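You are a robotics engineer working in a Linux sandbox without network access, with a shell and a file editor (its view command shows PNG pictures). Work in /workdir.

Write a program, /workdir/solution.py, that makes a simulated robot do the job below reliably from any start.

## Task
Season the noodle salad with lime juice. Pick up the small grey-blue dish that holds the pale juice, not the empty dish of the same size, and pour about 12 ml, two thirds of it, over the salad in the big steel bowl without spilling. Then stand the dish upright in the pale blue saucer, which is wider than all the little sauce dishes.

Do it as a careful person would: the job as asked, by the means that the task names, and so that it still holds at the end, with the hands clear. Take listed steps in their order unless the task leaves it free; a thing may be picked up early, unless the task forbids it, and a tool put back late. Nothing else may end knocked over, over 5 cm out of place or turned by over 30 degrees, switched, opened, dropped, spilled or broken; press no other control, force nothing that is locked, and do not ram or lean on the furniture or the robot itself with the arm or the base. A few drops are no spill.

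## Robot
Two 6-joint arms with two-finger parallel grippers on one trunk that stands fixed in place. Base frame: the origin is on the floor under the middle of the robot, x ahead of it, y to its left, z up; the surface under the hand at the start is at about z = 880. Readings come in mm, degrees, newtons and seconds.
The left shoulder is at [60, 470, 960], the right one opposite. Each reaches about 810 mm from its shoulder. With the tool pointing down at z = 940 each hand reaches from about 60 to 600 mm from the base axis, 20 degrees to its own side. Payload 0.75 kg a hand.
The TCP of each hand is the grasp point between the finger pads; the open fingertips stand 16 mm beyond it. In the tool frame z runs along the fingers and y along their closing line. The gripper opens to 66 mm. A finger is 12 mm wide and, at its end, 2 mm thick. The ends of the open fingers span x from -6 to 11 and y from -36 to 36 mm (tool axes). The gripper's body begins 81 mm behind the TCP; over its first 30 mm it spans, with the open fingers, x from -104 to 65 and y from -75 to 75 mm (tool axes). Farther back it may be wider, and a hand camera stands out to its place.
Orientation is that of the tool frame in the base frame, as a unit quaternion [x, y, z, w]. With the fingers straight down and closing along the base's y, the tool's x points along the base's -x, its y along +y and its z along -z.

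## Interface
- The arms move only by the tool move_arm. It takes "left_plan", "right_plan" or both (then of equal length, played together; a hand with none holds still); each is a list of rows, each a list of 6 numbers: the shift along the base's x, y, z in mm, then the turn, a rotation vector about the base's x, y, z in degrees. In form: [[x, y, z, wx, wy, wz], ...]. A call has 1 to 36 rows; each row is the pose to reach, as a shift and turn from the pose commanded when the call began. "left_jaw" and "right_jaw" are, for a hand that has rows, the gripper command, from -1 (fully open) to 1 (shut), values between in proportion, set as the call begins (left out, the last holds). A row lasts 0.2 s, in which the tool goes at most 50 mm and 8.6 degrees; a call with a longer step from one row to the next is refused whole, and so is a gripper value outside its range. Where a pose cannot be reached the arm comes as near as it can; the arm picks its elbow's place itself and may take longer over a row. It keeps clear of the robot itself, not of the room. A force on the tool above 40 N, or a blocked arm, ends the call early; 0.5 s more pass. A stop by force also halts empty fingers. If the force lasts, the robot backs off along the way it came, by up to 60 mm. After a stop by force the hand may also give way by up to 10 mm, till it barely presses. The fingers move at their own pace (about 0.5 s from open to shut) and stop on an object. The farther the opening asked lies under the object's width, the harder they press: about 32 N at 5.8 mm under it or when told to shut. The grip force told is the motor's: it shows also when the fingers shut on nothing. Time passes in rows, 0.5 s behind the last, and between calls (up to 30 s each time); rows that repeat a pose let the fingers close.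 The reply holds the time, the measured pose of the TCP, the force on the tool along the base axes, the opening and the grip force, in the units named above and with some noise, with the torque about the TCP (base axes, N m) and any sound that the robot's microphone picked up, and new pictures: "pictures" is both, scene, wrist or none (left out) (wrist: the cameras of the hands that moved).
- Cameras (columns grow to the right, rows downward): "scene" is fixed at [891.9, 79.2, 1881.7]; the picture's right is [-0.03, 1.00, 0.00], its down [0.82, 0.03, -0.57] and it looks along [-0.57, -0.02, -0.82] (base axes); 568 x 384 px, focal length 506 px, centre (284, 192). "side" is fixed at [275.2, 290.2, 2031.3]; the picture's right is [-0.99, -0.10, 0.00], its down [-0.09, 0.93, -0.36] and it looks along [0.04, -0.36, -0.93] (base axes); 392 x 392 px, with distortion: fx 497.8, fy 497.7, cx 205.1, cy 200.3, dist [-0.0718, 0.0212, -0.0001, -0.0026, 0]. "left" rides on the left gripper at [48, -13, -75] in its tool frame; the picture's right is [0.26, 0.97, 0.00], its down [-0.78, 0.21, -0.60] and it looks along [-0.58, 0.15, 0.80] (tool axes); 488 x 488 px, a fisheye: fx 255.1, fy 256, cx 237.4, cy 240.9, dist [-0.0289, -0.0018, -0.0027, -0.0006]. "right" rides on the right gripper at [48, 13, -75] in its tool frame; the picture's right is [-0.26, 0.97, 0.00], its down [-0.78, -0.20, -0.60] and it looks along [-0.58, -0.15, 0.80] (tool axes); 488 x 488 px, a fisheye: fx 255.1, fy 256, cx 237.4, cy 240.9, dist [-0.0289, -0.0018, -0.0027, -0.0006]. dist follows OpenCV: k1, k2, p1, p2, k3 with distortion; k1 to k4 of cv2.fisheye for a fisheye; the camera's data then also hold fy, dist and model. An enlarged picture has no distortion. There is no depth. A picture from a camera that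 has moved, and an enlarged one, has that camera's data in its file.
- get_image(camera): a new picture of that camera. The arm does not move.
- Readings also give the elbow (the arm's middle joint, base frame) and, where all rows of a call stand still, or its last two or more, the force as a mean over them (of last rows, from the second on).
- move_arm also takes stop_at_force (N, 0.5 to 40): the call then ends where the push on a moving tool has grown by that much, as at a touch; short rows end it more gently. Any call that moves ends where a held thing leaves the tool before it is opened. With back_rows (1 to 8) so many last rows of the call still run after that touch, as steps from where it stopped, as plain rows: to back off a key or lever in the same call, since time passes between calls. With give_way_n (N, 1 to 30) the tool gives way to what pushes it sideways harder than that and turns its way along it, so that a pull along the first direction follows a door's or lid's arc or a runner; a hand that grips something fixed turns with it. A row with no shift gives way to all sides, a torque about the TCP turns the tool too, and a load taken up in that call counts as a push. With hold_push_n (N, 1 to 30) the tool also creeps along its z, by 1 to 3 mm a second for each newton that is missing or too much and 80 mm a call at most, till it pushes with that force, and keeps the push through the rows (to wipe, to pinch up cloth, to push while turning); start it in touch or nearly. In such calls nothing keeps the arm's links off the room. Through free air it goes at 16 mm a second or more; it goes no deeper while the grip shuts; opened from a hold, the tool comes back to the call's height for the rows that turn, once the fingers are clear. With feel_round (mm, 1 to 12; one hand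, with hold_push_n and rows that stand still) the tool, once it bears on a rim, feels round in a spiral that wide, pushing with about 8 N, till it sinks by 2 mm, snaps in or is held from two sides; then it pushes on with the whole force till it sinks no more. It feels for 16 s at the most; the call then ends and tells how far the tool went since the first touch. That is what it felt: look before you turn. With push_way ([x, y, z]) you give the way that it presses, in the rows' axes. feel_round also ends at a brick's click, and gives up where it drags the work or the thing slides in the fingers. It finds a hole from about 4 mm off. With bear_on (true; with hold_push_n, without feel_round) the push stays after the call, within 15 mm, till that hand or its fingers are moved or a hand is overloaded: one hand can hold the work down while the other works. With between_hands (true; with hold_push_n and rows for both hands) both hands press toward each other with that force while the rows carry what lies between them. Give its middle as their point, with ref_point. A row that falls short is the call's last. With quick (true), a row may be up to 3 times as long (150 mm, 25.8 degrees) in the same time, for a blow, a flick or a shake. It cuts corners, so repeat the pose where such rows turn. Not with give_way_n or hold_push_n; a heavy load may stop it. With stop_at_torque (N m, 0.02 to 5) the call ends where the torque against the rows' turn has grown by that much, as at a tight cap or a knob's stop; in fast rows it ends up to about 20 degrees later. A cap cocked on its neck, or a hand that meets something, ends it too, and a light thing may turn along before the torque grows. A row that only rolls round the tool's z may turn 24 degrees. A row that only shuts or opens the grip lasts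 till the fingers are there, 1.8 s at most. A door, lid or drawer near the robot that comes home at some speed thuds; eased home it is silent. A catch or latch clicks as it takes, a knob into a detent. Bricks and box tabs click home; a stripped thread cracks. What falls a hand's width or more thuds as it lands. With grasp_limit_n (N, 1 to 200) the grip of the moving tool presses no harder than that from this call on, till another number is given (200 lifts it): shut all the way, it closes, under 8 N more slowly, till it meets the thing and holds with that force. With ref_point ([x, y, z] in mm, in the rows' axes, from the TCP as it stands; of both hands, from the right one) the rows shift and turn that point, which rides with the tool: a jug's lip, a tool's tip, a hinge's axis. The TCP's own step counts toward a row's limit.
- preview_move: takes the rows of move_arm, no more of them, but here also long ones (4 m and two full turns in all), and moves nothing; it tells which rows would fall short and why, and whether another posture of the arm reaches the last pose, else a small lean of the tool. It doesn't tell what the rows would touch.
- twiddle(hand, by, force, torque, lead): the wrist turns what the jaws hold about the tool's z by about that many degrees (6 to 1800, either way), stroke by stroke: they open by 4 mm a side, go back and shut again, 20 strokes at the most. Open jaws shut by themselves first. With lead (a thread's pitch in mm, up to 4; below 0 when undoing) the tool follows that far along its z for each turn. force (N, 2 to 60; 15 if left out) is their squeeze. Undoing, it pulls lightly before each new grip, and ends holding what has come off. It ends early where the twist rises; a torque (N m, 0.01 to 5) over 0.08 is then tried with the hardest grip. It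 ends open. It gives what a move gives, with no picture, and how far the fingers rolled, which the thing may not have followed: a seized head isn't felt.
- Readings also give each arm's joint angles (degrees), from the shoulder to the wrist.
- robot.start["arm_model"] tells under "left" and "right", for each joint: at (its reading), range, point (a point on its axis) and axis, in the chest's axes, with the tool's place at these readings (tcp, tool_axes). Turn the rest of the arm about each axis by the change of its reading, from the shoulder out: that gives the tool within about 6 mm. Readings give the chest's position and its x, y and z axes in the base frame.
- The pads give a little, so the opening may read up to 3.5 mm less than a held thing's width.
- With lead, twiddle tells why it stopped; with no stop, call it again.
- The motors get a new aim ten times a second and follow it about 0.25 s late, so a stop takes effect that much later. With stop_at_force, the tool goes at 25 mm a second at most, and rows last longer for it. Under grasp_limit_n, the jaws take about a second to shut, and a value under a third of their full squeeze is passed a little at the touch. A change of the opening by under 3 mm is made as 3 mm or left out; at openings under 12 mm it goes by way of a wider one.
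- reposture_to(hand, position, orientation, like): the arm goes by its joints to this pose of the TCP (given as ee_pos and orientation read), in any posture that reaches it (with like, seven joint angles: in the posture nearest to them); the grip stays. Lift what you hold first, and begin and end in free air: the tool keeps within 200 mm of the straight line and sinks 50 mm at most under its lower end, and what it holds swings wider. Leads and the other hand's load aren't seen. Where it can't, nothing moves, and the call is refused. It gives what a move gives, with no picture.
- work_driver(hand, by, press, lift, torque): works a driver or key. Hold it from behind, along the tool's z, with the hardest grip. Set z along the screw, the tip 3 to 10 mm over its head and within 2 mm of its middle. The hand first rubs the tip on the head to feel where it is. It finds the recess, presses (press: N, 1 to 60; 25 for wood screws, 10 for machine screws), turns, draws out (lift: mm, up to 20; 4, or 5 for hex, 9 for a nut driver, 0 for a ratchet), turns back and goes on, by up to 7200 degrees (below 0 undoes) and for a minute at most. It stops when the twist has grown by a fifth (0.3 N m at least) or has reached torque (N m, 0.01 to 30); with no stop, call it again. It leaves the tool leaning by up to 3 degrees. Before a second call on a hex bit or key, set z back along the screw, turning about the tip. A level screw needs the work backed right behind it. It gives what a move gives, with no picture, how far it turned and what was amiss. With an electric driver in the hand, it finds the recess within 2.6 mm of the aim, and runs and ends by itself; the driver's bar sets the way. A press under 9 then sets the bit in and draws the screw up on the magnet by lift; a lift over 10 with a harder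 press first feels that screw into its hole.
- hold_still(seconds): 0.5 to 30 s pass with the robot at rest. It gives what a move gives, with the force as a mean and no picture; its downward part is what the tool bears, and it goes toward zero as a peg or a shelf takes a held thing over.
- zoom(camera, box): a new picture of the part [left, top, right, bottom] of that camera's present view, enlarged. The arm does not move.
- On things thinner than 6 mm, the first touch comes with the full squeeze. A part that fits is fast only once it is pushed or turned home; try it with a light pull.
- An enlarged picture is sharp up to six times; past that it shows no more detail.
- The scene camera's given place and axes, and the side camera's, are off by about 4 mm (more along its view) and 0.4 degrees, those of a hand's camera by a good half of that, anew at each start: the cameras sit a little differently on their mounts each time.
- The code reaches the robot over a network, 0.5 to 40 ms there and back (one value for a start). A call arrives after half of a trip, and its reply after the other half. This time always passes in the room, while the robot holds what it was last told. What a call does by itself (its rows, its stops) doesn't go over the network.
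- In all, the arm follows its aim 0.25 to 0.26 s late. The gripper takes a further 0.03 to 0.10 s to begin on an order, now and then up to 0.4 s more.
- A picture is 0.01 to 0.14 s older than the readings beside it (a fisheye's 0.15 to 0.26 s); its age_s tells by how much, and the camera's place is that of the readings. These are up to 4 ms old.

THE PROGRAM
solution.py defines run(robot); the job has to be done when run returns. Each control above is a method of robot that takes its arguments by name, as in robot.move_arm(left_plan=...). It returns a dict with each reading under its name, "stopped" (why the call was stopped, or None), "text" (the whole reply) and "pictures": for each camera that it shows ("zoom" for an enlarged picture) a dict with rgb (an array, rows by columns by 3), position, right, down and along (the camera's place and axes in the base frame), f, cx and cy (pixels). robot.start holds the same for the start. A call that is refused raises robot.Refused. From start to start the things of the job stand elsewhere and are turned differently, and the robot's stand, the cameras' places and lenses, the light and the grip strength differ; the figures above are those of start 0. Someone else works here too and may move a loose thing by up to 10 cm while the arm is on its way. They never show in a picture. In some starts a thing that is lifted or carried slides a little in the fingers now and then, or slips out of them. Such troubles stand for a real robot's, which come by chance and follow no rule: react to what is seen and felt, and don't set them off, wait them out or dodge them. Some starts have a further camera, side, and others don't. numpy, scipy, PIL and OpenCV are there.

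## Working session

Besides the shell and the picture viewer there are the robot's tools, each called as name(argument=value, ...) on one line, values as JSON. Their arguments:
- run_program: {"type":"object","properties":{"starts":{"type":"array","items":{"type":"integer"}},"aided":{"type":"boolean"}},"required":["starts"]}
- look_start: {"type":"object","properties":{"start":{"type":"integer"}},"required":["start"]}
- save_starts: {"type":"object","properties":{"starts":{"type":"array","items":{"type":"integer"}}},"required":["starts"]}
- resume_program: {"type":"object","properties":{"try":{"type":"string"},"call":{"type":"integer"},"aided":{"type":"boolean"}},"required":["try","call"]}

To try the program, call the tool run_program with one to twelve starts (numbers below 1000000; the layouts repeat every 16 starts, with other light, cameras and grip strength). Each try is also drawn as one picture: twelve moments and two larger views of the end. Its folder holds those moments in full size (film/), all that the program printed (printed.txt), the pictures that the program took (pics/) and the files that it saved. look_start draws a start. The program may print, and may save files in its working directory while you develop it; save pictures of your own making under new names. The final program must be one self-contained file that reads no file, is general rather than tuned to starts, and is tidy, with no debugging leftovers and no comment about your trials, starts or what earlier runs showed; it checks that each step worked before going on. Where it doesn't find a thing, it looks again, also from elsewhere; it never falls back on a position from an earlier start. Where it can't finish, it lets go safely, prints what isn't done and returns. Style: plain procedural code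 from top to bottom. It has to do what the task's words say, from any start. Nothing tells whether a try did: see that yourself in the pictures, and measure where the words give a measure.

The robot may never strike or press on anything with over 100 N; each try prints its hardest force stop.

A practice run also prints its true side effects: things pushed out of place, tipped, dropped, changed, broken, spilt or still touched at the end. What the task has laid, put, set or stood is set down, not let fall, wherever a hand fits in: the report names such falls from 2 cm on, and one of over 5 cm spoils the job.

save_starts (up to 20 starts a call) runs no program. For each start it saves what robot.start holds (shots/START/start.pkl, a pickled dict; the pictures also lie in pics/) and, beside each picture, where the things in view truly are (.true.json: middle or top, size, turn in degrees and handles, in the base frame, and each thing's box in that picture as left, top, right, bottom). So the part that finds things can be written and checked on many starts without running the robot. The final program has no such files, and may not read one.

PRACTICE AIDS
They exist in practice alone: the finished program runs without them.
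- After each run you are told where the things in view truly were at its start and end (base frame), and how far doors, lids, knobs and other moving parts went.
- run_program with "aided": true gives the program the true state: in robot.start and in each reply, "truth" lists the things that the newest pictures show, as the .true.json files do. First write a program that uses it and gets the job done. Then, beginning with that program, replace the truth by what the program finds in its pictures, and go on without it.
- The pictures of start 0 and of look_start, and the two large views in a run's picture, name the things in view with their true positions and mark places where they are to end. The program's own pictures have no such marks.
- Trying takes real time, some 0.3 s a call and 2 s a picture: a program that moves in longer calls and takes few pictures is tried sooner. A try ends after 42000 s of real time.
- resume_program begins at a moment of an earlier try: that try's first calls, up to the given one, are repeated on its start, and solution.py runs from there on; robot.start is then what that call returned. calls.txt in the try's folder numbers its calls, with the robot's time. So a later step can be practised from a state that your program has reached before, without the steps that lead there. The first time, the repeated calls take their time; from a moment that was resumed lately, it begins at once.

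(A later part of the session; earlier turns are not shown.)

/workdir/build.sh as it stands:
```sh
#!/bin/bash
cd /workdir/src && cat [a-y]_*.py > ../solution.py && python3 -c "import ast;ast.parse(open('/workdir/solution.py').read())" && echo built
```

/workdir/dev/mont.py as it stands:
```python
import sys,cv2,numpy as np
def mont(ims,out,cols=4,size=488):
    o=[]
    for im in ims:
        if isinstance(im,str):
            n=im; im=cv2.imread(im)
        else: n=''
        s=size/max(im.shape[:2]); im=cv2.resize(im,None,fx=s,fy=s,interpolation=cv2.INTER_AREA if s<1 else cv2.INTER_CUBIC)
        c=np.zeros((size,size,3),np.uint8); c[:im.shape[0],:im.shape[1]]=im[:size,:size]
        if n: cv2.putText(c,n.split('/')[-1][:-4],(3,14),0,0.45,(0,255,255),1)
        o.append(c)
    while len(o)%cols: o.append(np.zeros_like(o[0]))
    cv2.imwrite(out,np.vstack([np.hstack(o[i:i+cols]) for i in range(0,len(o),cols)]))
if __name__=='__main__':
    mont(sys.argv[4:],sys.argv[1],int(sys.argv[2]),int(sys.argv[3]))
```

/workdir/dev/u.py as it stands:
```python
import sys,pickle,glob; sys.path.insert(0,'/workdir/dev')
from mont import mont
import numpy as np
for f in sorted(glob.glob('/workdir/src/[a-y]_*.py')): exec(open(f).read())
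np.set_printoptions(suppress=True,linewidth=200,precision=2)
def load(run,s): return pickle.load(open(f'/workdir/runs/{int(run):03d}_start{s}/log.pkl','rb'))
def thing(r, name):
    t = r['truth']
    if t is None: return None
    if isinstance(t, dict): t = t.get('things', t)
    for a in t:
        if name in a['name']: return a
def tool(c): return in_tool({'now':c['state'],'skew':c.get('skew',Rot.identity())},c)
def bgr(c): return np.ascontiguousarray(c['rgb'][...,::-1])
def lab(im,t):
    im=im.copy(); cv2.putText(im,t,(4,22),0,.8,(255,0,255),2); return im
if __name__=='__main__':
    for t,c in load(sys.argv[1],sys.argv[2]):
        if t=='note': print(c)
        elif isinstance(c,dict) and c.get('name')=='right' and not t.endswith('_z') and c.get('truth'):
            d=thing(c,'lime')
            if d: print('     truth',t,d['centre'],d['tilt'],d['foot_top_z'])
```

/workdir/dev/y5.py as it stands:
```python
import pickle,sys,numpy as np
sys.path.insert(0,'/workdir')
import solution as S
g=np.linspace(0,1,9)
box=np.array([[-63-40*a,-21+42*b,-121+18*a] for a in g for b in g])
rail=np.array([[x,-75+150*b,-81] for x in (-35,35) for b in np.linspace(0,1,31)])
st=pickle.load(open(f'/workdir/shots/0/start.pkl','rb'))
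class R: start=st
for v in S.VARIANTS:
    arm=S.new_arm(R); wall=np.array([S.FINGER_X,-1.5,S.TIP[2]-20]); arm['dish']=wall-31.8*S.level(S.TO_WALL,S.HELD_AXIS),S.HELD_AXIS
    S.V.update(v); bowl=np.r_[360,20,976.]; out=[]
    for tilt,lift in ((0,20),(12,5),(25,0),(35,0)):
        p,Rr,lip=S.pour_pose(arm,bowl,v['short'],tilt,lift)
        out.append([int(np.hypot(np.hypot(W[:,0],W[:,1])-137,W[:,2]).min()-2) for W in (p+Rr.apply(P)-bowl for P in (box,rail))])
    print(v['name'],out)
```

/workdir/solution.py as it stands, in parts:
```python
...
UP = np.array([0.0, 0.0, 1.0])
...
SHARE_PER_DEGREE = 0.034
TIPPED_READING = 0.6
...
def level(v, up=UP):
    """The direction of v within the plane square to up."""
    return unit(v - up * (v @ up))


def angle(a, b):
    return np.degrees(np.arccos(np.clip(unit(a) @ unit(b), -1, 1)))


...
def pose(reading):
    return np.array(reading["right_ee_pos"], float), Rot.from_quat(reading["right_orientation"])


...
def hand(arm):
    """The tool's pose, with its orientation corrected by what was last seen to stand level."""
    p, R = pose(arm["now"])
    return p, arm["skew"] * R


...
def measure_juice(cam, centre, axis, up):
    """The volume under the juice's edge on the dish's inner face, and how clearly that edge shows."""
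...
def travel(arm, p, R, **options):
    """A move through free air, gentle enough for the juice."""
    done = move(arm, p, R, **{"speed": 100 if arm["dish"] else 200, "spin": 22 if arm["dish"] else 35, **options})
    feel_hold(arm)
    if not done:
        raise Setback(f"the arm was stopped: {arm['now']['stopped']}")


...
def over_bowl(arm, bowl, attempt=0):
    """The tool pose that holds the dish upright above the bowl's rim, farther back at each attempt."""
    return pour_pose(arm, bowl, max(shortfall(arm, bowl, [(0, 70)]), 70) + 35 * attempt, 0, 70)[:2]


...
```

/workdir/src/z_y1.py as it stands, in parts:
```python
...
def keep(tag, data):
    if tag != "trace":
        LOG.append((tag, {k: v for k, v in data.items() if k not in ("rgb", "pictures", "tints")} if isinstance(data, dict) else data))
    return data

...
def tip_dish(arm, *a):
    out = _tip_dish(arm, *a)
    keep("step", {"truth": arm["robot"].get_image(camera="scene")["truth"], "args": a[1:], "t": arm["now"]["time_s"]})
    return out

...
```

run_program(starts=[129,145,121,122,125,130,124,127,131,118,123,152], aided=true)

```text
start 129: the program ran to its end; ended at 165 s after 146 calls; force stops 0; side effects: none; picture: runs/027_start129/film.png
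truly, at the start (base frame, mm): grey-blue dish of lime juice middle [329.0, -220.0, 893.0], turned -17.0 degrees; big steel salad bowl middle [360.0, 170.0, 929.0], turned -90.0 degrees; saucer top [555.0, -119.0, 884.0], turned -90.0 degrees; slice of tomato middle [307.0, 92.0, 926.0], turned -90.0 degrees; slice of tomato middle [357.0, 242.0, 915.0], turned -88.0 degrees; slice of tomato middle [350.0, 234.0, 919.0], turned -88.0 degrees; strip of chilli middle [391.0, 238.0, 917.0], turned -85.0 degrees; pinch of chopped herbs middle [352.0, 237.0, 903.0], turned -90.0 degrees; strip of chilli middle [347.0, 219.0, 916.0], turned -74.0 degrees; strip of chilli middle [397.0, 233.0, 916.0], turned -82.0 degrees; strip of chilli middle [381.0, 224.0, 919.0], turned -81.0 degrees; pinch of chopped herbs middle [314.0, 227.0, 910.0], turned -89.0 degrees; slice of tomato middle [388.0, 228.0, 911.0], turned -93.0 degrees; crumb of minced pork middle [372.0, 88.0, 914.0], turned -87.0 degrees; crumb of minced pork middle [361.0, 93.0, 911.0], turned -86.0 degrees; slice of tomato middle [355.0, 215.0, 910.0], turned -90.0 degrees
truly, at the end (base frame, mm): grey-blue dish of lime juice middle [554.0, -120.0, 898.0], turned -63.0 degrees; big steel salad bowl middle [360.0, 170.0, 929.0], turned -90.0 degrees; saucer top [554.0, -121.0, 884.0], turned -90.0 degrees; slice of tomato middle [336.0, 99.0, 911.0], turned -61.0 degrees; strip of chilli middle [297.0, 113.0, 913.0], turned -50.0 degrees; slice of tomato middle [314.0, 127.0, 911.0], turned -76.0 degrees; crumb of minced pork middle [361.0, 97.0, 910.0], turned 42.0 degrees; pinch of chopped herbs middle [330.0, 106.0, 903.0], turned -91.0 degrees; slice of tomato middle [328.0, 144.0, 917.0], turned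 -125.0 degrees; crumb of minced pork middle [375.0, 92.0, 910.0], turned 44.0 degrees; strip of chilli middle [375.0, 100.0, 909.0], turned -52.0 degrees; pinch of chopped herbs middle [305.0, 124.0, 903.0], turned -89.0 degrees; pinch of chopped herbs middle [368.0, 104.0, 903.0], turned -90.0 degrees; pinch of chopped herbs middle [346.0, 129.0, 903.0], turned -90.0 degrees; crumb of minced pork middle [391.0, 97.0, 910.0], turned -62.0 degrees; strip of chilli middle [365.0, 141.0, 909.0], turned -79.0 degrees
truly, parts that move: top drawer slides from 0 (shut) to 475 (open) mm: 0 at the start, 0 to 0 on the way, 0 at the end
variant left5
Poured about 62% of the juice over the salad.
The dish stands in the saucer.

start 145: the program ran to its end; ended at 233 s after 204 calls; force stops 0; side effects: none; picture: runs/027_start145/film.png
truly, at the start (base frame, mm): grey-blue dish of lime juice middle [329.0, -220.0, 893.0], turned -17.0 degrees; big steel salad bowl middle [360.0, 170.0, 929.0], turned -90.0 degrees; saucer top [555.0, -119.0, 884.0], turned -90.0 degrees; slice of tomato middle [357.0, 242.0, 915.0], turned -88.0 degrees; slice of tomato middle [350.0, 234.0, 919.0], turned -88.0 degrees; strip of chilli middle [391.0, 238.0, 917.0], turned -85.0 degrees; pinch of chopped herbs middle [352.0, 237.0, 903.0], turned -90.0 degrees; strip of chilli middle [347.0, 219.0, 916.0], turned -74.0 degrees; strip of chilli middle [397.0, 233.0, 916.0], turned -82.0 degrees; pinch of chopped herbs middle [314.0, 227.0, 910.0], turned -89.0 degrees; strip of chilli middle [381.0, 224.0, 919.0], turned -81.0 degrees; slice of tomato middle [388.0, 228.0, 911.0], turned -93.0 degrees; slice of tomato middle [355.0, 215.0, 910.0], turned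 -90.0 degrees; strip of chilli middle [389.0, 215.0, 917.0], turned -97.0 degrees; pinch of chopped herbs middle [392.0, 232.0, 903.0], turned -90.0 degrees; strip of chilli middle [356.0, 208.0, 914.0], turned -92.0 degrees
truly, at the end (base frame, mm): grey-blue dish of lime juice middle [555.0, -120.0, 898.0], turned -68.0 degrees; big steel salad bowl middle [360.0, 170.0, 929.0], turned -90.0 degrees; saucer top [555.0, -119.0, 884.0], turned -90.0 degrees; slice of tomato middle [309.0, 93.0, 924.0], turned -86.0 degrees; slice of tomato middle [314.0, 119.0, 913.0], turned -96.0 degrees; slice of tomato middle [335.0, 131.0, 918.0], turned -95.0 degrees; crumb of minced pork middle [352.0, 96.0, 910.0], turned -91.0 degrees; crumb of minced pork middle [361.0, 94.0, 910.0], turned -89.0 degrees; crumb of minced pork middle [371.0, 88.0, 913.0], turned -80.0 degrees; strip of chilli middle [369.0, 91.0, 909.0], turned -73.0 degrees; pinch of chopped herbs middle [328.0, 107.0, 903.0], turned -90.0 degrees; strip of chilli middle [289.0, 126.0, 913.0], turned -63.0 degrees; pinch of chopped herbs middle [347.0, 130.0, 907.0], turned -98.0 degrees; crumb of minced pork middle [382.0, 107.0, 911.0], turned -92.0 degrees; pinch of chopped herbs middle [366.0, 104.0, 903.0], turned -91.0 degrees; pinch of chopped herbs middle [303.0, 125.0, 903.0], turned -91.0 degrees
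variant left5
Poured about 64% of the juice over the salad.
The dish stands in the saucer.

start 121: the program ran to its end; ended at 128 s after 121 calls; force stops 0; side effects: none; picture: runs/027_start121/film.png
truly, at the start (base frame, mm): grey-blue dish of lime juice middle [422.0, -161.0, 893.0], turned 101.0 degrees; big steel salad bowl middle [360.0, 120.0, 929.0], turned -90.0 degrees; saucer top [555.0, -169.0, 884.0], turned -90.0 degrees; slice of tomato middle [307.0, 42.0, 926.0], turned -90.0 degrees; strip of chilli middle [285.0, 74.0, 918.0], turned -78.0 degrees; crumb of minced pork middle [372.0, 38.0, 914.0], turned -87.0 degrees; crumb of minced pork middle [361.0, 43.0, 911.0], turned -86.0 degrees; slice of tomato middle [313.0, 68.0, 914.0], turned -92.0 degrees; crumb of minced pork middle [352.0, 46.0, 910.0], turned -90.0 degrees; strip of chilli middle [369.0, 41.0, 909.0], turned -73.0 degrees; pinch of chopped herbs middle [328.0, 57.0, 903.0], turned -90.0 degrees; slice of tomato middle [335.0, 79.0, 917.0], turned -91.0 degrees; pinch of chopped herbs middle [366.0, 54.0, 903.0], turned -90.0 degrees; pinch of chopped herbs middle [304.0, 76.0, 903.0], turned -90.0 degrees; pinch of chopped herbs middle [345.0, 80.0, 903.0], turned -91.0 degrees; strip of chilli middle [370.0, 86.0, 913.0], turned -83.0 degrees
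truly, at the end (base frame, mm): grey-blue dish of lime juice middle [552.0, -172.0, 898.0], turned 41.0 degrees; big steel salad bowl middle [360.0, 120.0, 929.0], turned -90.0 degrees; saucer top [550.0, -174.0, 884.0], turned -88.0 degrees; slice of tomato middle [311.0, 44.0, 922.0], turned -81.0 degrees; pinch of chopped herbs middle [312.0, 93.0, 921.0], turned 80.0 degrees; crumb of minced pork middle [355.0, 45.0, 910.0], turned -77.0 degrees; slice of tomato middle [351.0, 81.0, 915.0], turned 139.0 degrees; slice of tomato middle [315.0, 70.0, 912.0], turned -97.0 degrees; strip of chilli middle [291.0, 67.0, 917.0], turned -42.0 degrees; crumb of minced pork middle [366.0, 45.0, 910.0], turned -91.0 degrees; crumb of minced pork middle [374.0, 45.0, 910.0], turned -96.0 degrees; pinch of chopped herbs middle [331.0, 55.0, 903.0], turned -87.0 degrees; strip of chilli middle [376.0, 42.0, 910.0], turned -68.0 degrees; slice of tomato middle [327.0, 107.0, 917.0], turned 153.0 degrees; pinch of chopped herbs middle [306.0, 71.0, 903.0], turned -87.0 degrees; pinch of chopped herbs middle [369.0, 54.0, 903.0], turned -88.0 degrees
variant left5
Poured about 61% of the juice over the salad.
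The dish stands in the saucer.

start 122: the program ran to its end; ended at 165 s after 153 calls; force stops 0; side effects: none; picture: runs/027_start122/film.png
truly, at the start (base frame, mm): grey-blue dish of lime juice middle [286.0, -82.0, 893.0], turned 154.0 degrees; big steel salad bowl middle [360.0, 120.0, 929.0], turned -90.0 degrees; saucer top [555.0, -169.0, 884.0], turned -90.0 degrees; slice of tomato middle [307.0, 42.0, 926.0], turned -90.0 degrees; strip of chilli middle [285.0, 74.0, 918.0], turned -78.0 degrees; crumb of minced pork middle [372.0, 38.0, 914.0], turned -87.0 degrees; crumb of minced pork middle [361.0, 43.0, 911.0], turned -86.0 degrees; crumb of minced pork middle [352.0, 46.0, 910.0], turned -90.0 degrees; slice of tomato middle [313.0, 68.0, 914.0], turned -92.0 degrees; strip of chilli middle [369.0, 41.0, 909.0], turned -73.0 degrees; pinch of chopped herbs middle [328.0, 57.0, 903.0], turned -90.0 degrees; slice of tomato middle [335.0, 79.0, 917.0], turned -91.0 degrees; pinch of chopped herbs middle [366.0, 54.0, 903.0], turned -90.0 degrees; crumb of minced pork middle [382.0, 57.0, 911.0], turned -90.0 degrees; pinch of chopped herbs middle [304.0, 76.0, 903.0], turned -90.0 degrees; pinch of chopped herbs middle [345.0, 80.0, 903.0], turned -91.0 degrees
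truly, at the end (base frame, mm): grey-blue dish of lime juice middle [556.0, -168.0, 898.0], turned 127.0 degrees; big steel salad bowl middle [360.0, 120.0, 929.0], turned -90.0 degrees; saucer top [555.0, -169.0, 884.0], turned -90.0 degrees; slice of tomato middle [312.0, 45.0, 920.0], turned -80.0 degrees; pinch of chopped herbs middle [314.0, 89.0, 920.0], turned 18.0 degrees; slice of tomato middle [347.0, 71.0, 916.0], turned -100.0 degrees; slice of tomato middle [317.0, 72.0, 911.0], turned -95.0 degrees; crumb of minced pork middle [352.0, 46.0, 910.0], turned -85.0 degrees; crumb of minced pork middle [361.0, 45.0, 910.0], turned -94.0 degrees; crumb of minced pork middle [371.0, 38.0, 914.0], turned -78.0 degrees; pinch of chopped herbs middle [330.0, 56.0, 903.0], turned -90.0 degrees; strip of chilli middle [369.0, 41.0, 910.0], turned -71.0 degrees; strip of chilli middle [290.0, 76.0, 912.0], turned -68.0 degrees; crumb of minced pork middle [382.0, 57.0, 911.0], turned -90.0 degrees; pinch of chopped herbs middle [306.0, 75.0, 903.0], turned -87.0 degrees; pinch of chopped herbs middle [368.0, 54.0, 903.0], turned -90.0 degrees
variant left5
Poured about 61% of the juice over the salad.
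The dish stands in the saucer.

start 125: the program ran to its end; ended at 126 s after 119 calls; force stops 0; side effects: none; picture: runs/027_start125/film.png
truly, at the start (base frame, mm): grey-blue dish of lime juice middle [432.0, -116.0, 893.0], turned 44.0 degrees; big steel salad bowl middle [360.0, 120.0, 929.0], turned -90.0 degrees; saucer top [555.0, -169.0, 884.0], turned -90.0 degrees; slice of tomato middle [307.0, 42.0, 926.0], turned -90.0 degrees; strip of chilli middle [285.0, 74.0, 918.0], turned -78.0 degrees; slice of tomato middle [313.0, 68.0, 914.0], turned -92.0 degrees; strip of chilli middle [369.0, 41.0, 909.0], turned -73.0 degrees; pinch of chopped herbs middle [328.0, 57.0, 903.0], turned -90.0 degrees; slice of tomato middle [335.0, 79.0, 917.0], turned -91.0 degrees; pinch of chopped herbs middle [366.0, 54.0, 903.0], turned -90.0 degrees; pinch of chopped herbs middle [304.0, 76.0, 903.0], turned -90.0 degrees; pinch of chopped herbs middle [345.0, 80.0, 903.0], turned -91.0 degrees; strip of chilli middle [370.0, 86.0, 913.0], turned -83.0 degrees; slice of tomato middle [285.0, 124.0, 921.0], turned -80.0 degrees; pinch of chopped herbs middle [283.0, 110.0, 917.0], turned -88.0 degrees; pinch of chopped herbs middle [402.0, 62.0, 903.0], turned -90.0 degrees
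truly, at the end (base frame, mm): grey-blue dish of lime juice middle [555.0, -168.0, 898.0], turned -27.0 degrees; big steel salad bowl middle [360.0, 120.0, 929.0], turned -90.0 degrees; saucer top [554.0, -170.0, 884.0], turned -89.0 degrees; slice of tomato middle [312.0, 48.0, 917.0], turned -87.0 degrees; slice of tomato middle [329.0, 73.0, 918.0], turned -125.0 degrees; strip of chilli middle [350.0, 51.0, 909.0], turned -129.0 degrees; slice of tomato middle [315.0, 77.0, 911.0], turned -95.0 degrees; strip of chilli middle [369.0, 46.0, 912.0], turned -15.0 degrees; crumb of minced pork middle [370.0, 40.0, 911.0], turned -75.0 degrees; crumb of minced pork middle [372.0, 58.0, 911.0], turned -44.0 degrees; pinch of chopped herbs middle [327.0, 58.0, 903.0], turned -93.0 degrees; pinch of chopped herbs middle [348.0, 109.0, 921.0], turned -108.0 degrees; pinch of chopped herbs middle [364.0, 53.0, 903.0], turned -92.0 degrees; strip of chilli middle [290.0, 79.0, 910.0], turned -38.0 degrees; slice of tomato middle [374.0, 96.0, 916.0], turned -43.0 degrees; pinch of chopped herbs middle [345.0, 81.0, 903.0], turned -91.0 degrees
variant left5
Poured about 58% of the juice over the salad.
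The dish stands in the saucer.

start 130: the program ran to its end; ended at 176 s after 166 calls; force stops 0; side effects: none; picture: runs/027_start130/film.png
truly, at the start (base frame, mm): grey-blue dish of lime juice middle [396.0, -143.0, 893.0], turned -139.0 degrees; big steel salad bowl middle [410.0, 70.0, 929.0], turned -90.0 degrees; saucer top [605.0, -219.0, 884.0], turned -90.0 degrees; slice of tomato middle [357.0, -8.0, 926.0], turned -90.0 degrees; strip of chilli middle [335.0, 24.0, 918.0], turned -78.0 degrees; slice of tomato middle [363.0, 18.0, 914.0], turned -92.0 degrees; strip of chilli middle [419.0, -9.0, 909.0], turned -73.0 degrees; pinch of chopped herbs middle [378.0, 7.0, 903.0], turned -90.0 degrees; slice of tomato middle [385.0, 29.0, 917.0], turned -91.0 degrees; pinch of chopped herbs middle [354.0, 26.0, 903.0], turned -90.0 degrees; pinch of chopped herbs middle [416.0, 4.0, 903.0], turned -90.0 degrees; pinch of chopped herbs middle [395.0, 30.0, 903.0], turned -91.0 degrees; strip of chilli middle [420.0, 36.0, 913.0], turned -83.0 degrees; slice of tomato middle [335.0, 74.0, 921.0], turned -80.0 degrees; pinch of chopped herbs middle [333.0, 60.0, 917.0], turned -88.0 degrees; forkful of glass noodles with pork middle [372.0, 30.0, 892.0], turned -90.0 degrees
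truly, at the end (base frame, mm): grey-blue dish of lime juice middle [608.0, -221.0, 898.0], turned 152.0 degrees; big steel salad bowl middle [410.0, 70.0, 929.0], turned -90.0 degrees; saucer top [605.0, -219.0, 884.0], turned -90.0 degrees; slice of tomato middle [358.0, -7.0, 925.0], turned -87.0 degrees; crumb of minced pork middle [402.0, -4.0, 910.0], turned -83.0 degrees; slice of tomato middle [386.0, 30.0, 917.0], turned -93.0 degrees; crumb of minced pork middle [421.0, -12.0, 914.0], turned -80.0 degrees; slice of tomato middle [364.0, 19.0, 913.0], turned -96.0 degrees; crumb of minced pork middle [412.0, -6.0, 910.0], turned -88.0 degrees; strip of chilli middle [419.0, -9.0, 910.0], turned -72.0 degrees; pinch of chopped herbs middle [379.0, 6.0, 903.0], turned -89.0 degrees; crumb of minced pork middle [433.0, 8.0, 911.0], turned -90.0 degrees; strip of chilli middle [338.0, 25.0, 914.0], turned -62.0 degrees; pinch of chopped herbs middle [418.0, 4.0, 903.0], turned -89.0 degrees; strip of chilli middle [421.0, 34.0, 909.0], turned -79.0 degrees; pinch of chopped herbs middle [398.0, 29.0, 903.0], turned -90.0 degrees
variant left5
Poured about 63% of the juice over the salad.
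The dish stands in the saucer.

start 124: the program ran to its end; ended at 177 s after 171 calls; force stops 0; side effects: none; picture: runs/027_start124/film.png
truly, at the start (base frame, mm): grey-blue dish of lime juice middle [464.0, -142.0, 893.0], turned 178.0 degrees; big steel salad bowl middle [410.0, 70.0, 929.0], turned -90.0 degrees; saucer top [605.0, -219.0, 884.0], turned -90.0 degrees; slice of tomato middle [357.0, -8.0, 926.0], turned -90.0 degrees; strip of chilli middle [335.0, 24.0, 918.0], turned -78.0 degrees; slice of tomato middle [363.0, 18.0, 914.0], turned -92.0 degrees; crumb of minced pork middle [411.0, -7.0, 911.0], turned -86.0 degrees; crumb of minced pork middle [422.0, -12.0, 914.0], turned -87.0 degrees; strip of chilli middle [419.0, -9.0, 909.0], turned -73.0 degrees; pinch of chopped herbs middle [378.0, 7.0, 903.0], turned -90.0 degrees; slice of tomato middle [385.0, 29.0, 917.0], turned -91.0 degrees; pinch of chopped herbs middle [354.0, 26.0, 903.0], turned -90.0 degrees; pinch of chopped herbs middle [416.0, 4.0, 903.0], turned -90.0 degrees; pinch of chopped herbs middle [395.0, 30.0, 903.0], turned -91.0 degrees; slice of tomato middle [335.0, 74.0, 921.0], turned -80.0 degrees; pinch of chopped herbs middle [333.0, 60.0, 917.0], turned -88.0 degrees
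truly, at the end (base frame, mm): grey-blue dish of lime juice middle [604.0, -220.0, 898.0], turned 104.0 degrees; big steel salad bowl middle [410.0, 70.0, 929.0], turned -90.0 degrees; saucer top [604.0, -220.0, 884.0], turned -90.0 degrees; slice of tomato middle [362.0, -4.0, 919.0], turned -79.0 degrees; slice of tomato middle [384.0, 33.0, 918.0], turned -92.0 degrees; crumb of minced pork middle [420.0, -11.0, 913.0], turned -67.0 degrees; crumb of minced pork middle [411.0, -3.0, 910.0], turned -92.0 degrees; slice of tomato middle [367.0, 23.0, 911.0], turned -96.0 degrees; strip of chilli middle [417.0, -6.0, 910.0], turned -67.0 degrees; pinch of chopped herbs middle [379.0, 6.0, 903.0], turned -89.0 degrees; strip of chilli middle [340.0, 26.0, 912.0], turned -63.0 degrees; pinch of chopped herbs middle [417.0, 3.0, 903.0], turned -91.0 degrees; crumb of minced pork middle [432.0, 15.0, 911.0], turned -85.0 degrees; pinch of chopped herbs middle [396.0, 28.0, 903.0], turned -91.0 degrees; pinch of chopped herbs middle [354.0, 25.0, 903.0], turned -90.0 degrees; strip of chilli middle [436.0, 22.0, 910.0], turned -12.0 degrees
variant left5
Poured about 58% of the juice over the salad.
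The dish stands in the saucer.

start 127: the program ran to its end; ended at 130 s after 125 calls; force stops 0; side effects: none; picture: runs/027_start127/film.png
truly, at the start (base frame, mm): grey-blue dish of lime juice middle [327.0, -129.0, 893.0], turned 133.0 degrees; big steel salad bowl middle [410.0, 70.0, 929.0], turned -90.0 degrees; saucer top [605.0, -219.0, 884.0], turned -90.0 degrees; slice of tomato middle [357.0, -8.0, 926.0], turned -90.0 degrees; strip of chilli middle [335.0, 24.0, 918.0], turned -78.0 degrees; slice of tomato middle [363.0, 18.0, 914.0], turned -92.0 degrees; pinch of chopped herbs middle [378.0, 7.0, 903.0], turned -90.0 degrees; slice of tomato middle [385.0, 29.0, 917.0], turned -91.0 degrees; crumb of minced pork middle [422.0, -12.0, 914.0], turned -87.0 degrees; pinch of chopped herbs middle [354.0, 26.0, 903.0], turned -90.0 degrees; strip of chilli middle [419.0, -9.0, 909.0], turned -73.0 degrees; slice of tomato middle [335.0, 74.0, 921.0], turned -80.0 degrees; pinch of chopped herbs middle [333.0, 60.0, 917.0], turned -88.0 degrees; pinch of chopped herbs middle [416.0, 4.0, 903.0], turned -90.0 degrees; slice of tomato middle [344.0, 75.0, 916.0], turned -90.0 degrees; pinch of chopped herbs middle [395.0, 30.0, 903.0], turned -91.0 degrees
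truly, at the end (base frame, mm): grey-blue dish of lime juice middle [604.0, -220.0, 898.0], turned 91.0 degrees; big steel salad bowl middle [410.0, 70.0, 929.0], turned -90.0 degrees; saucer top [602.0, -222.0, 884.0], turned -91.0 degrees; slice of tomato middle [370.0, -8.0, 919.0], turned -75.0 degrees; strip of chilli middle [345.0, 14.0, 916.0], turned -74.0 degrees; slice of tomato middle [367.0, 21.0, 911.0], turned -90.0 degrees; slice of tomato middle [387.0, 36.0, 916.0], turned -137.0 degrees; pinch of chopped herbs middle [415.0, 9.0, 912.0], turned 69.0 degrees; pinch of chopped herbs middle [378.0, 6.0, 903.0], turned -90.0 degrees; crumb of minced pork middle [415.0, -8.0, 905.0], turned -129.0 degrees; slice of tomato middle [351.0, 53.0, 916.0], turned -74.0 degrees; strip of chilli middle [425.0, -6.0, 906.0], turned 0.0 degrees; strip of chilli middle [446.0, 31.0, 920.0], turned -94.0 degrees; pinch of chopped herbs middle [399.0, 29.0, 903.0], turned -89.0 degrees; pinch of chopped herbs middle [353.0, 27.0, 903.0], turned -92.0 degrees; pinch of chopped herbs middle [378.0, 51.0, 903.0], turned -83.0 degrees
variant left5
Poured about 70% of the juice over the salad.
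The dish stands in the saucer.

start 131: the program ran to its end; ended at 180 s after 169 calls; force stops 0; side effects: none; picture: runs/027_start131/film.png
truly, at the start (base frame, mm): grey-blue dish of lime juice middle [419.0, -222.0, 893.0], turned 57.0 degrees; big steel salad bowl middle [360.0, 20.0, 929.0], turned -90.0 degrees; saucer top [555.0, -269.0, 884.0], turned -90.0 degrees; slice of tomato middle [307.0, -58.0, 926.0], turned -90.0 degrees; strip of chilli middle [285.0, -26.0, 918.0], turned -78.0 degrees; slice of tomato middle [313.0, -32.0, 914.0], turned -92.0 degrees; pinch of chopped herbs middle [328.0, -43.0, 903.0], turned -90.0 degrees; slice of tomato middle [335.0, -21.0, 917.0], turned -91.0 degrees; pinch of chopped herbs middle [366.0, -46.0, 903.0], turned -90.0 degrees; pinch of chopped herbs middle [304.0, -24.0, 903.0], turned -90.0 degrees; pinch of chopped herbs middle [345.0, -20.0, 903.0], turned -91.0 degrees; strip of chilli middle [370.0, -14.0, 913.0], turned -83.0 degrees; slice of tomato middle [285.0, 24.0, 921.0], turned -80.0 degrees; pinch of chopped herbs middle [283.0, 10.0, 917.0], turned -88.0 degrees; pinch of chopped herbs middle [402.0, -38.0, 903.0], turned -90.0 degrees; strip of chilli middle [391.0, -6.0, 922.0], turned -90.0 degrees
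truly, at the end (base frame, mm): grey-blue dish of lime juice middle [555.0, -270.0, 898.0], turned -17.0 degrees; big steel salad bowl middle [360.0, 20.0, 929.0], turned -90.0 degrees; saucer top [554.0, -270.0, 884.0], turned -90.0 degrees; slice of tomato middle [314.0, -54.0, 918.0], turned -80.0 degrees; slice of tomato middle [352.0, -33.0, 915.0], turned -85.0 degrees; slice of tomato middle [317.0, -26.0, 911.0], turned -94.0 degrees; crumb of minced pork middle [371.0, -62.0, 914.0], turned -70.0 degrees; strip of chilli middle [368.0, -57.0, 910.0], turned -67.0 degrees; pinch of chopped herbs middle [329.0, -44.0, 903.0], turned -90.0 degrees; pinch of chopped herbs middle [326.0, 4.0, 917.0], turned -147.0 degrees; strip of chilli middle [291.0, -25.0, 912.0], turned -64.0 degrees; crumb of minced pork middle [382.0, -43.0, 911.0], turned -89.0 degrees; pinch of chopped herbs middle [367.0, -47.0, 903.0], turned -90.0 degrees; slice of tomato middle [389.0, -5.0, 922.0], turned -168.0 degrees; strip of chilli middle [375.0, -23.0, 909.0], turned -72.0 degrees; pinch of chopped herbs middle [345.0, -20.0, 903.0], turned -92.0 degrees
truly, parts that move: top drawer slides from 0 (shut) to 475 (open) mm: 0 at the start, 0 to 0 on the way, 0 at the end
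variant left5
Poured about 55% of the juice over the salad.
The dish stands in the saucer.

start 118: the program ran to its end; ended at 180 s after 170 calls; force stops 0; side effects: none; picture: runs/027_start118/film.png
truly, at the start (base frame, mm): grey-blue dish of lime juice middle [321.0, -335.0, 893.0], turned -172.0 degrees; big steel salad bowl middle [360.0, 20.0, 929.0], turned -90.0 degrees; saucer top [555.0, -269.0, 884.0], turned -90.0 degrees; slice of tomato middle [307.0, -58.0, 926.0], turned -90.0 degrees; crumb of minced pork middle [372.0, -62.0, 914.0], turned -87.0 degrees; crumb of minced pork middle [361.0, -57.0, 911.0], turned -86.0 degrees; crumb of minced pork middle [352.0, -54.0, 910.0], turned -90.0 degrees; strip of chilli middle [369.0, -59.0, 909.0], turned -73.0 degrees; slice of tomato middle [313.0, -32.0, 914.0], turned -92.0 degrees; strip of chilli middle [285.0, -26.0, 918.0], turned -78.0 degrees; pinch of chopped herbs middle [328.0, -43.0, 903.0], turned -90.0 degrees; pinch of chopped herbs middle [366.0, -46.0, 903.0], turned -90.0 degrees; crumb of minced pork middle [382.0, -43.0, 911.0], turned -90.0 degrees; slice of tomato middle [335.0, -21.0, 917.0], turned -91.0 degrees; pinch of chopped herbs middle [304.0, -24.0, 903.0], turned -90.0 degrees; pinch of chopped herbs middle [345.0, -20.0, 903.0], turned -91.0 degrees
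truly, at the end (base frame, mm): grey-blue dish of lime juice middle [555.0, -269.0, 898.0], turned 130.0 degrees; big steel salad bowl middle [360.0, 20.0, 929.0], turned -90.0 degrees; saucer top [553.0, -271.0, 884.0], turned -92.0 degrees; slice of tomato middle [314.0, -52.0, 917.0], turned -87.0 degrees; slice of tomato middle [361.0, -41.0, 915.0], turned -171.0 degrees; crumb of minced pork middle [358.0, -54.0, 910.0], turned -67.0 degrees; crumb of minced pork middle [364.0, -52.0, 910.0], turned -93.0 degrees; crumb of minced pork middle [374.0, -59.0, 911.0], turned -84.0 degrees; strip of chilli middle [370.0, -53.0, 910.0], turned -55.0 degrees; slice of tomato middle [317.0, -22.0, 911.0], turned -95.0 degrees; pinch of chopped herbs middle [331.0, -42.0, 903.0], turned -89.0 degrees; pinch of chopped herbs middle [368.0, -46.0, 903.0], turned -89.0 degrees; crumb of minced pork middle [386.0, -38.0, 911.0], turned -58.0 degrees; strip of chilli middle [291.0, -24.0, 911.0], turned -67.0 degrees; slice of tomato middle [335.0, 2.0, 914.0], turned 29.0 degrees; pinch of chopped herbs middle [348.0, -20.0, 903.0], turned -90.0 degrees
variant left5
Poured about 66% of the juice over the salad.
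The dish stands in the saucer.

start 123: the program ran to its end; ended at 129 s after 124 calls; force stops 0; side effects: none; picture: runs/027_start123/film.png
truly, at the start (base frame, mm): grey-blue dish of lime juice middle [482.0, -290.0, 893.0], turned 88.0 degrees; big steel salad bowl middle [410.0, 20.0, 929.0], turned -90.0 degrees; saucer top [605.0, -269.0, 884.0], turned -90.0 degrees; slice of tomato middle [357.0, -58.0, 926.0], turned -90.0 degrees; strip of chilli middle [335.0, -26.0, 918.0], turned -78.0 degrees; slice of tomato middle [363.0, -32.0, 914.0], turned -92.0 degrees; crumb of minced pork middle [422.0, -62.0, 914.0], turned -87.0 degrees; strip of chilli middle [419.0, -59.0, 909.0], turned -73.0 degrees; pinch of chopped herbs middle [378.0, -43.0, 903.0], turned -90.0 degrees; slice of tomato middle [385.0, -21.0, 917.0], turned -91.0 degrees; pinch of chopped herbs middle [354.0, -24.0, 903.0], turned -90.0 degrees; pinch of chopped herbs middle [416.0, -46.0, 903.0], turned -90.0 degrees; slice of tomato middle [335.0, 24.0, 921.0], turned -80.0 degrees; pinch of chopped herbs middle [333.0, 10.0, 917.0], turned -88.0 degrees; pinch of chopped herbs middle [395.0, -20.0, 903.0], turned -91.0 degrees; strip of chilli middle [420.0, -14.0, 913.0], turned -83.0 degrees
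truly, at the end (base frame, mm): grey-blue dish of lime juice middle [605.0, -270.0, 898.0], turned 9.0 degrees; big steel salad bowl middle [410.0, 20.0, 929.0], turned -90.0 degrees; saucer top [605.0, -269.0, 884.0], turned -90.0 degrees; slice of tomato middle [360.0, -55.0, 921.0], turned -79.0 degrees; slice of tomato middle [392.0, -22.0, 917.0], turned -117.0 degrees; crumb of minced pork middle [405.0, -50.0, 910.0], turned -92.0 degrees; crumb of minced pork middle [419.0, -60.0, 912.0], turned -71.0 degrees; strip of chilli middle [416.0, -54.0, 912.0], turned -67.0 degrees; slice of tomato middle [364.0, -28.0, 912.0], turned -98.0 degrees; crumb of minced pork middle [428.0, -46.0, 911.0], turned -57.0 degrees; pinch of chopped herbs middle [378.0, -44.0, 903.0], turned -90.0 degrees; pinch of chopped herbs middle [417.0, -47.0, 903.0], turned -93.0 degrees; strip of chilli middle [422.0, -23.0, 909.0], turned -78.0 degrees; strip of chilli middle [338.0, -20.0, 912.0], turned -64.0 degrees; pinch of chopped herbs middle [397.0, -19.0, 903.0], turned -99.0 degrees; pinch of chopped herbs middle [354.0, -24.0, 903.0], turned -90.0 degrees
variant left5
Poured about 65% of the juice over the salad.
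The dish stands in the saucer.

start 152: the program ran to its end; ended at 128 s after 124 calls; force stops 0; side effects: none; picture: runs/027_start152/film.png
truly, at the start (base frame, mm): grey-blue dish of lime juice middle [394.0, -148.0, 893.0], turned 19.0 degrees; big steel salad bowl middle [360.0, 70.0, 929.0], turned -90.0 degrees; saucer top [555.0, -219.0, 884.0], turned -90.0 degrees; slice of tomato middle [307.0, -8.0, 926.0], turned -90.0 degrees; crumb of minced pork middle [372.0, -12.0, 914.0], turned -87.0 degrees; crumb of minced pork middle [361.0, -7.0, 911.0], turned -86.0 degrees; strip of chilli middle [369.0, -9.0, 909.0], turned -73.0 degrees; slice of tomato middle [313.0, 18.0, 914.0], turned -92.0 degrees; strip of chilli middle [285.0, 24.0, 918.0], turned -78.0 degrees; pinch of chopped herbs middle [328.0, 7.0, 903.0], turned -90.0 degrees; pinch of chopped herbs middle [366.0, 4.0, 903.0], turned -90.0 degrees; slice of tomato middle [335.0, 29.0, 917.0], turned -91.0 degrees; pinch of chopped herbs middle [304.0, 26.0, 903.0], turned -90.0 degrees; pinch of chopped herbs middle [345.0, 30.0, 903.0], turned -91.0 degrees; crumb of minced pork middle [289.0, 47.0, 910.0], turned -89.0 degrees; strip of chilli middle [370.0, 36.0, 913.0], turned -83.0 degrees
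truly, at the end (base frame, mm): grey-blue dish of lime juice middle [556.0, -217.0, 898.0], turned -52.0 degrees; big steel salad bowl middle [360.0, 70.0, 929.0], turned -90.0 degrees; saucer top [556.0, -219.0, 884.0], turned -90.0 degrees; slice of tomato middle [313.0, -5.0, 919.0], turned -78.0 degrees; slice of tomato middle [328.0, 31.0, 918.0], turned -95.0 degrees; crumb of minced pork middle [355.0, -2.0, 910.0], turned -79.0 degrees; pinch of chopped herbs middle [360.0, 21.0, 914.0], turned -131.0 degrees; slice of tomato middle [316.0, 23.0, 911.0], turned -93.0 degrees; crumb of minced pork middle [363.0, -2.0, 910.0], turned -111.0 degrees; crumb of minced pork middle [373.0, -10.0, 912.0], turned -77.0 degrees; strip of chilli middle [371.0, -5.0, 911.0], turned -68.0 degrees; pinch of chopped herbs middle [330.0, 7.0, 902.0], turned -89.0 degrees; strip of chilli middle [289.0, 27.0, 912.0], turned -64.0 degrees; pinch of chopped herbs middle [368.0, 4.0, 903.0], turned -89.0 degrees; crumb of minced pork middle [394.0, 3.0, 912.0], turned -120.0 degrees; pinch of chopped herbs middle [305.0, 26.0, 902.0], turned -89.0 degrees
variant left5
Poured about 64% of the juice over the salad.
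The dish stands in the saucer.
```

```bash
cd /workdir && cp dev/final_025.py solution.py; cd dev && python3 y4.py 27 | cut -c1-200; cat > y6.py <<'E'
from u import *
import re
g=np.linspace(0,1,9)
box=np.array([[-63-40*a,-21+42*b,-121+18*a] for a in g for b in g])
rail=np.array([[x,-75+150*b,-81] for x in (-35,35) for b in np.linspace(0,1,31)])
run=int(sys.argv[1])
for d in sorted(glob.glob(f'/workdir/runs/{run:03d}_start*')):
    s=int(d.split('start')[1]); L=load(run,s); m=[1e9]*2; lips=[]; T=[]
    for i,(t,c) in enumerate(L):
        if t=='note' and 'POUR' in c and float(c.split()[4])>23: T[-1]+=f"/{float(c.split()[4]):.0f}:{c.split()[-1][1:]}"
        if t=='note' and 'LEFT' in c: T.append('L'+c.split('[')[1].split()[0])
        if t=='note' and 'END' in c: end=c.split('juice [')[1].split(',')[0][:3]
        if t=='note' and c.startswith('  !'): T.append('!')
        if t!='tip': continue
        D=thing(c,'lime') if c.get('truth') else None
        T.append(f"{D['tilt']}" if D and D['tilt']>22 else '')
        n=next((x for tt,x in L[i:i+6] if tt=='note' and x.startswith('  bowl')),None)
        if n is None: continue
        v=[float(a) for a in re.findall(r'-?[\d.]+',n)]; B=np.array(v[:3])
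        if v[4]<.3 or v[3]>5.5: continue
        p,R=pose(c['state']); R=c['skew']*R
        for k,P in enumerate((box,rail)):
            W=p+R.apply(P)-B; m[k]=min(m[k],np.hypot(np.hypot(W[:,0],W[:,1])-137,W[:,2]).min()-2)
        if D and D['tilt']>23:
            Bt=np.array(thing(L[0][1],'steel')['centre'])*[1,1,0]
            way=level(R.apply(c['dish'][1])); lips.append((D['centre']-Bt+way*(33*np.cos(np.radians(D['tilt']))+13*np.sin(np.radians(D['tilt']))))[:2])
    print(s,np.round(m),np.mean(lips,0).round() if lips else '',' '.join(x for x in T if x),'end',end)
E
python3 y6.py 27
```

```text
left5 118 n44 sum  377 >25:3 >50:0 33t(-25,-41) 27t(-45,-1) 25c(31,-26) 20c(19,20) 18:0 25:0 30:80 33:90 0:117 0:149 12:144 20:144 27:145 30:145 32:145 36:144 0:143 66%
left5 121 n31 sum  234 >25:0 >50:0 23h(-36,-20) 19c(31,-26) 18t(-45,-1) 16t(-25,-41) 18:0 24:0 29:0 32:92 0:95 61%
left5 122 n27 sum  142 >25:0 >50:0 23h(-36,-20) 14t(-25,-41) 13t(-75,4) 9c(10,-34) 17:0 24:0 29:56 33:120 0:126 61%
left5 123 n42 sum  288 >25:1 >50:0 35c(-13,49) 17t(-45,-1) 15c(19,20) 14t(-34,37) 19:0 25:0 29:0 33:75 0:75 65%
left5 124 n37 sum  210 >25:1 >50:0 27t(-5,45) 21c(10,-34) 19t(1,16) 14t(-45,-1) 19:0 26:0 31:27 33:35 0:52 0:64 12:64 16:64 23:65 29:65 33:86 36:86 0:86 58%
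left5 125 n31 sum  351 >25:4 >50:1 67c(-13,49) 41c(10,-34) 30c(31,-26) 26t(1,-2) 19:0 25:0 29:0 32:4 0:109 58%
left5 127 n34 sum  335 >25:2 >50:0 49c(10,-34) 27p(22,-63) 22t(-45,-1) 21t(-5,45) 19:0 26:0 30:0 33:87 0:87 70%
left5 129 n23 sum  207 >25:1 >50:0 33t(-53,-78) 23p(-8,-74) 21p(12,-82) 18c(31,-26) 19:0 26:0 29:0 32:95 0:99 62%
left5 130 n38 sum  107 >25:0 >50:0 8c(19,20) 8c(-13,49) 8t(-31,27) 8c(-4,38) 19:0 26:0 30:0 33:0 0:36 63%
left5 131 n42 sum  314 >25:2 >50:0 50t(1,16) 38c(-4,38) 21t(-25,-41) 15h(-36,-20) 20:0 28:0 31:0 34:0 0:59 0:68 12:68 20:68 27:68 32:68 35:68 35:68 0:72 55%
left5 145 n23 sum   53 >25:0 >50:0 9t(-45,-1) 7c(-75,-46) 4c(10,-34) 4h(-15,-40) 19:0 27:0 30:10 33:27 0:27 64%
left5 152 n40 sum  313 >25:0 >50:0 23t(-5,45) 21t(-31,27) 21h(-15,-40) 17c(31,-26) 19:0 26:0 30:57 33:96 0:96 64%
118 [16. 13.] [-28.  10.] 25/25:.75 30/31:.56 33/34:.50 L9.2 26/27:.44 29/29:.39 32/33:.45 35/36:.36 L6.9 end 6.5
121 [27. 18.] [-31.   9.] 24/25:.85 28/29:.52 33/34:.41 L7.8 end 7.5
122 [31. 24.] [-30.   9.] ! 25/25:.83 29/30:.54 32/32:.42 L7.9 end 7.9
123 [21. 19.] [-29.  11.] 25/24:.70 30/31:.51 33/32:.36 L7.2 end 7.0
124 [11. 10.] [-30.  12.] 26/28:.80 28/30:.71 32/34:.52 L8.2 24/26:.49 27/29:.49 32/35:.53 34/35:.44 L8.7 end 6.7
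125 [22. 16.] [-31.   9.] 24/24:.84 29/29:.51 32/33:.43 L8.7 end 8.1
127 [17. 12.] [-25.  14.] 27/26:.57 31/30:.46 34/33:.29 L7.6 end 6.4
129 [21. 29.] [-49. -31.] ! 26/26:.67 30/29:.44 33/32:.42 L7.9 end 7.6
130 [21. 19.] [-32.   8.] ! 26/26:.75 30/30:.48 33/33:.40 L7.1 end 7.4
131 [18. 14.] [-23.  19.] 26/28:.89 29/31:.64 31/33:.49 L8.5 25/28:.49 28/32:.53 31/34:.43 33/36:.50 L8.3 end 7.0
145 [36. 41.] [-51. -35.] ! ! ! ! ! 26/26:.79 30/30:.49 33/33:.39 L6.9 end 6.8
152 [24. 21.] [-30.  10.] 27/26:.64 30/30:.51 33/33:.38 L7.2 end 7.1
```

```bash
cd /workdir; cd dev && python3 - <<'E'
import sys; sys.argv=sys.argv[:1]
from u import *
P=pickle.load(open('salad2.pkl','rb'))
def items(c,B): return [((x['name'][-7:],tuple(x['size'])),np.array(x['centre'])-B) for x in c['truth'] if 'centre' in x and np.linalg.norm((x['centre']-B)[:2])<230 and 'dish' not in x['name'] and 'bowl' not in x['name']]
def moved(c,B): return {k:min(np.linalg.norm(p-q) for q in P[k]) for k,p in items(c,B) if k in P}
for run,s in ((14,16),(14,32),(11,5),(11,7),(11,8),(11,9),(27,131),(27,125),(27,130),(27,122),(27,145),(26,138)):
    L=load(run,s); B=np.array(thing(L[0][1],'steel')['centre'])*[1,1,0]; W={}; out=[]; on=False
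    for t,c in L:
        if isinstance(c,dict) and c.get('truth') and not t.endswith('_z'):
            D=thing(c,'lime'); m=moved(c,B)
            on=on or (D and D['tilt']>14)
            if on:
                W.update(m)
                if 'state' in c and len(out)<9: out.append(f"{c['state']['time_s']:.0f}s/{D['tilt'] if D else ''}:{sum(m.values()):.0f}({len(m)})")
    print(run,s,' '.join(out),'TOTAL',len(W),round(sum(W.values())),round(max(W.values())))
E
```

```text
Traceback (most recent call last):
  File "<stdin>", line 10, in <module>
  File "<stdin>", line 5, in moved
  File "<stdin>", line 4, in items
KeyError: 'size'
```

```bash
cd /workdir/dev && sed -i "s/if 'centre' in x and np/if 'centre' in x and 'size' in x and np/" y4.py && cat > y7.py <<'E'
from u import *
P=pickle.load(open('salad2.pkl','rb'))
def items(c,B): return [((x['name'][-7:],tuple(x['size'])),np.array(x['centre'])-B) for x in c['truth'] if 'centre' in x and 'size' in x and np.linalg.norm((x['centre']-B)[:2])<230 and 'dish' not in x['name'] and 'bowl' not in x['name']]
def moved(c,B): return {k:min(np.linalg.norm(p-q) for q in P[k]) for k,p in items(c,B) if k in P}
for a in sys.argv[1:]:
    run,s=map(int,a.split('/'))
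    L=load(run,s); B=np.array(thing(L[0][1],'steel')['centre'])*[1,1,0]; W={}; out=[]; on=False
    for t,c in L:
        if isinstance(c,dict) and c.get('truth') and not t.endswith('_z'):
            D=thing(c,'lime'); m=moved(c,B)
            on=on or (D and D['tilt']>14)
            if on:
                W.update(m)
                if 'state' in c and len(out)<9: out.append(f"{c['state']['time_s']:.0f}s/{D['tilt'] if D else ''}:{sum(m.values()):.0f}({len(m)})")
    print(run,s,' '.join(out),'TOTAL',len(W),round(sum(W.values())),round(max(W.values())))
E
python3 y7.py 14/16 14/32 11/5 11/7 11/8 11/9 27/131 27/125 27/130 27/122 27/145 26/138
```

```text
14 16 57s/17:2(13) 64s/36:113(13) 71s/4:103(13) 73s/4:103(13) 75s/4:102(13) 76s/4:101(13) 86s/3:124(13) 94s/2:0(0) 94s/2:0(0) TOTAL 29 239 42
14 32 58s/19:2(13) 64s/36:105(13) 71s/5:87(12) 73s/5:105(13) 75s/5:105(13) 77s/5:105(13) 87s/4:156(13) 94s/2:15(2) 94s/2:7(1) TOTAL 33 254 36
11 5 51s/18:2(13) 56s/21:2(13) 60s/24:2(13) 65s/27:2(13) 70s/30:116(13) 77s/4:112(13) 82s/2:117(13) 86s/0:118(13) 93s/2:146(13) TOTAL 21 216 36
11 7 47s/17:2(13) 52s/20:2(13) 57s/23:3(13) 62s/27:22(13) 67s/30:22(13) 71s/31:75(13) 78s/2:75(13) 83s/1:76(13) 87s/1:80(13) TOTAL 23 223 42
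11 8 53s/17:2(13) 58s/20:3(13) 63s/23:3(13) 68s/26:53(13) 74s/30:91(13) 79s/33:117(13) 87s/1:92(13) 91s/1:93(13) 96s/0:93(13) TOTAL 21 201 32
11 9 50s/17:2(13) 56s/21:3(13) 61s/24:8(13) 66s/27:75(13) 70s/30:69(13) 75s/32:78(13) 82s/4:72(13) 87s/3:80(13) 91s/4:80(13) TOTAL 14 82 13
27 131 52s/19:2(13) 59s/26:3(13) 64s/29:6(13) 68s/31:21(13) 74s/1:65(13) 79s/2:92(13) 80s/2:94(13) 82s/2:94(13) 84s/1:94(13) TOTAL 42 314 50
27 125 51s/17:4(12) 57s/24:5(13) 62s/29:5(13) 67s/32:18(13) 72s/1:88(11) 77s/3:123(12) 79s/3:128(12) 80s/3:128(12) 88s/1:9(2) TOTAL 32 369 67
27 130 99s/19:5(13) 105s/26:5(13) 110s/30:24(13) 115s/33:23(13) 120s/1:45(13) 125s/1:31(13) 127s/1:33(13) 128s/1:33(13) 136s/3:1(1) TOTAL 38 107 8
27 122 95s/16:3(13) 102s/25:3(13) 107s/29:41(13) 111s/32:114(12) 117s/1:95(12) 122s/1:90(13) 123s/1:98(13) 125s/1:98(13) 133s/4:1(1) TOTAL 31 176 23
27 145 162s/18:2(13) 169s/26:7(13) 174s/30:30(13) 178s/33:38(13) 184s/0:39(13) 189s/2:38(13) 190s/2:31(13) 192s/2:32(13) 199s/3:1(1) TOTAL 25 55 9
26 138 49s/21:3(13) 56s/28:49(13) 61s/33:80(13) 66s/3:82(13) 71s/3:78(13) 72s/3:78(13) 74s/3:78(13) 82s/3:2(2) 82s/3:1(1) TOTAL 27 139 16
```

```bash
cd /workdir && cat > dev/v028.py <<'E'
VARIANTS = [dict(name="two", short=-5, way=-15, layouts=range(16))]

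def tip_up_to(arm, bowl, short, top, enough):
    asked, lift, spin = 12, 5, 6
    for _ in range(9):
        seen, near = tip_dish(arm, bowl, short, asked, lift, spin, 3 if asked < 20 else 10)
        bowl = bowl if seen is None else seen
        up = hand(arm)[1].inv().apply(UP)
        tilt, (volume, contrast) = angle(arm["dish"][1], up), measure_juice(near, *arm["dish"], up)
        left = volume / (TIPPED_READING * arm["full"]) if tilt > 21 and contrast > 0.09 else 1.0
        keep("note", f"  POUR asked {asked:.1f} tilt {tilt:.1f} tv {volume:.1f} k {contrast:.2f} left {left:.2f}")
        if tilt > top - 1.2 or left < enough:
            break
        if tilt > 23:
            short = max(short, 58)
        to_go = min(top - tilt, (left - enough) / SHARE_PER_DEGREE + 2)
        asked, lift, spin = min(tilt + np.clip(0.55 * to_go, 3, 7), top), 0, 3.5
    tip_dish(arm, bowl, short, 0, 20, 12, 2)
    travel(arm, *over_bowl(arm, bowl), speed=60)
    return tilt, left if left < 1 else None
E
./build.sh && cat src/z_y1.py dev/v028.py >> solution.py && python3 -m py_compile solution.py && (cd dev; python3 y5.py)
```

```text
built
two [[101, 54], [66, 35], [34, 23], [13, 16]]
```

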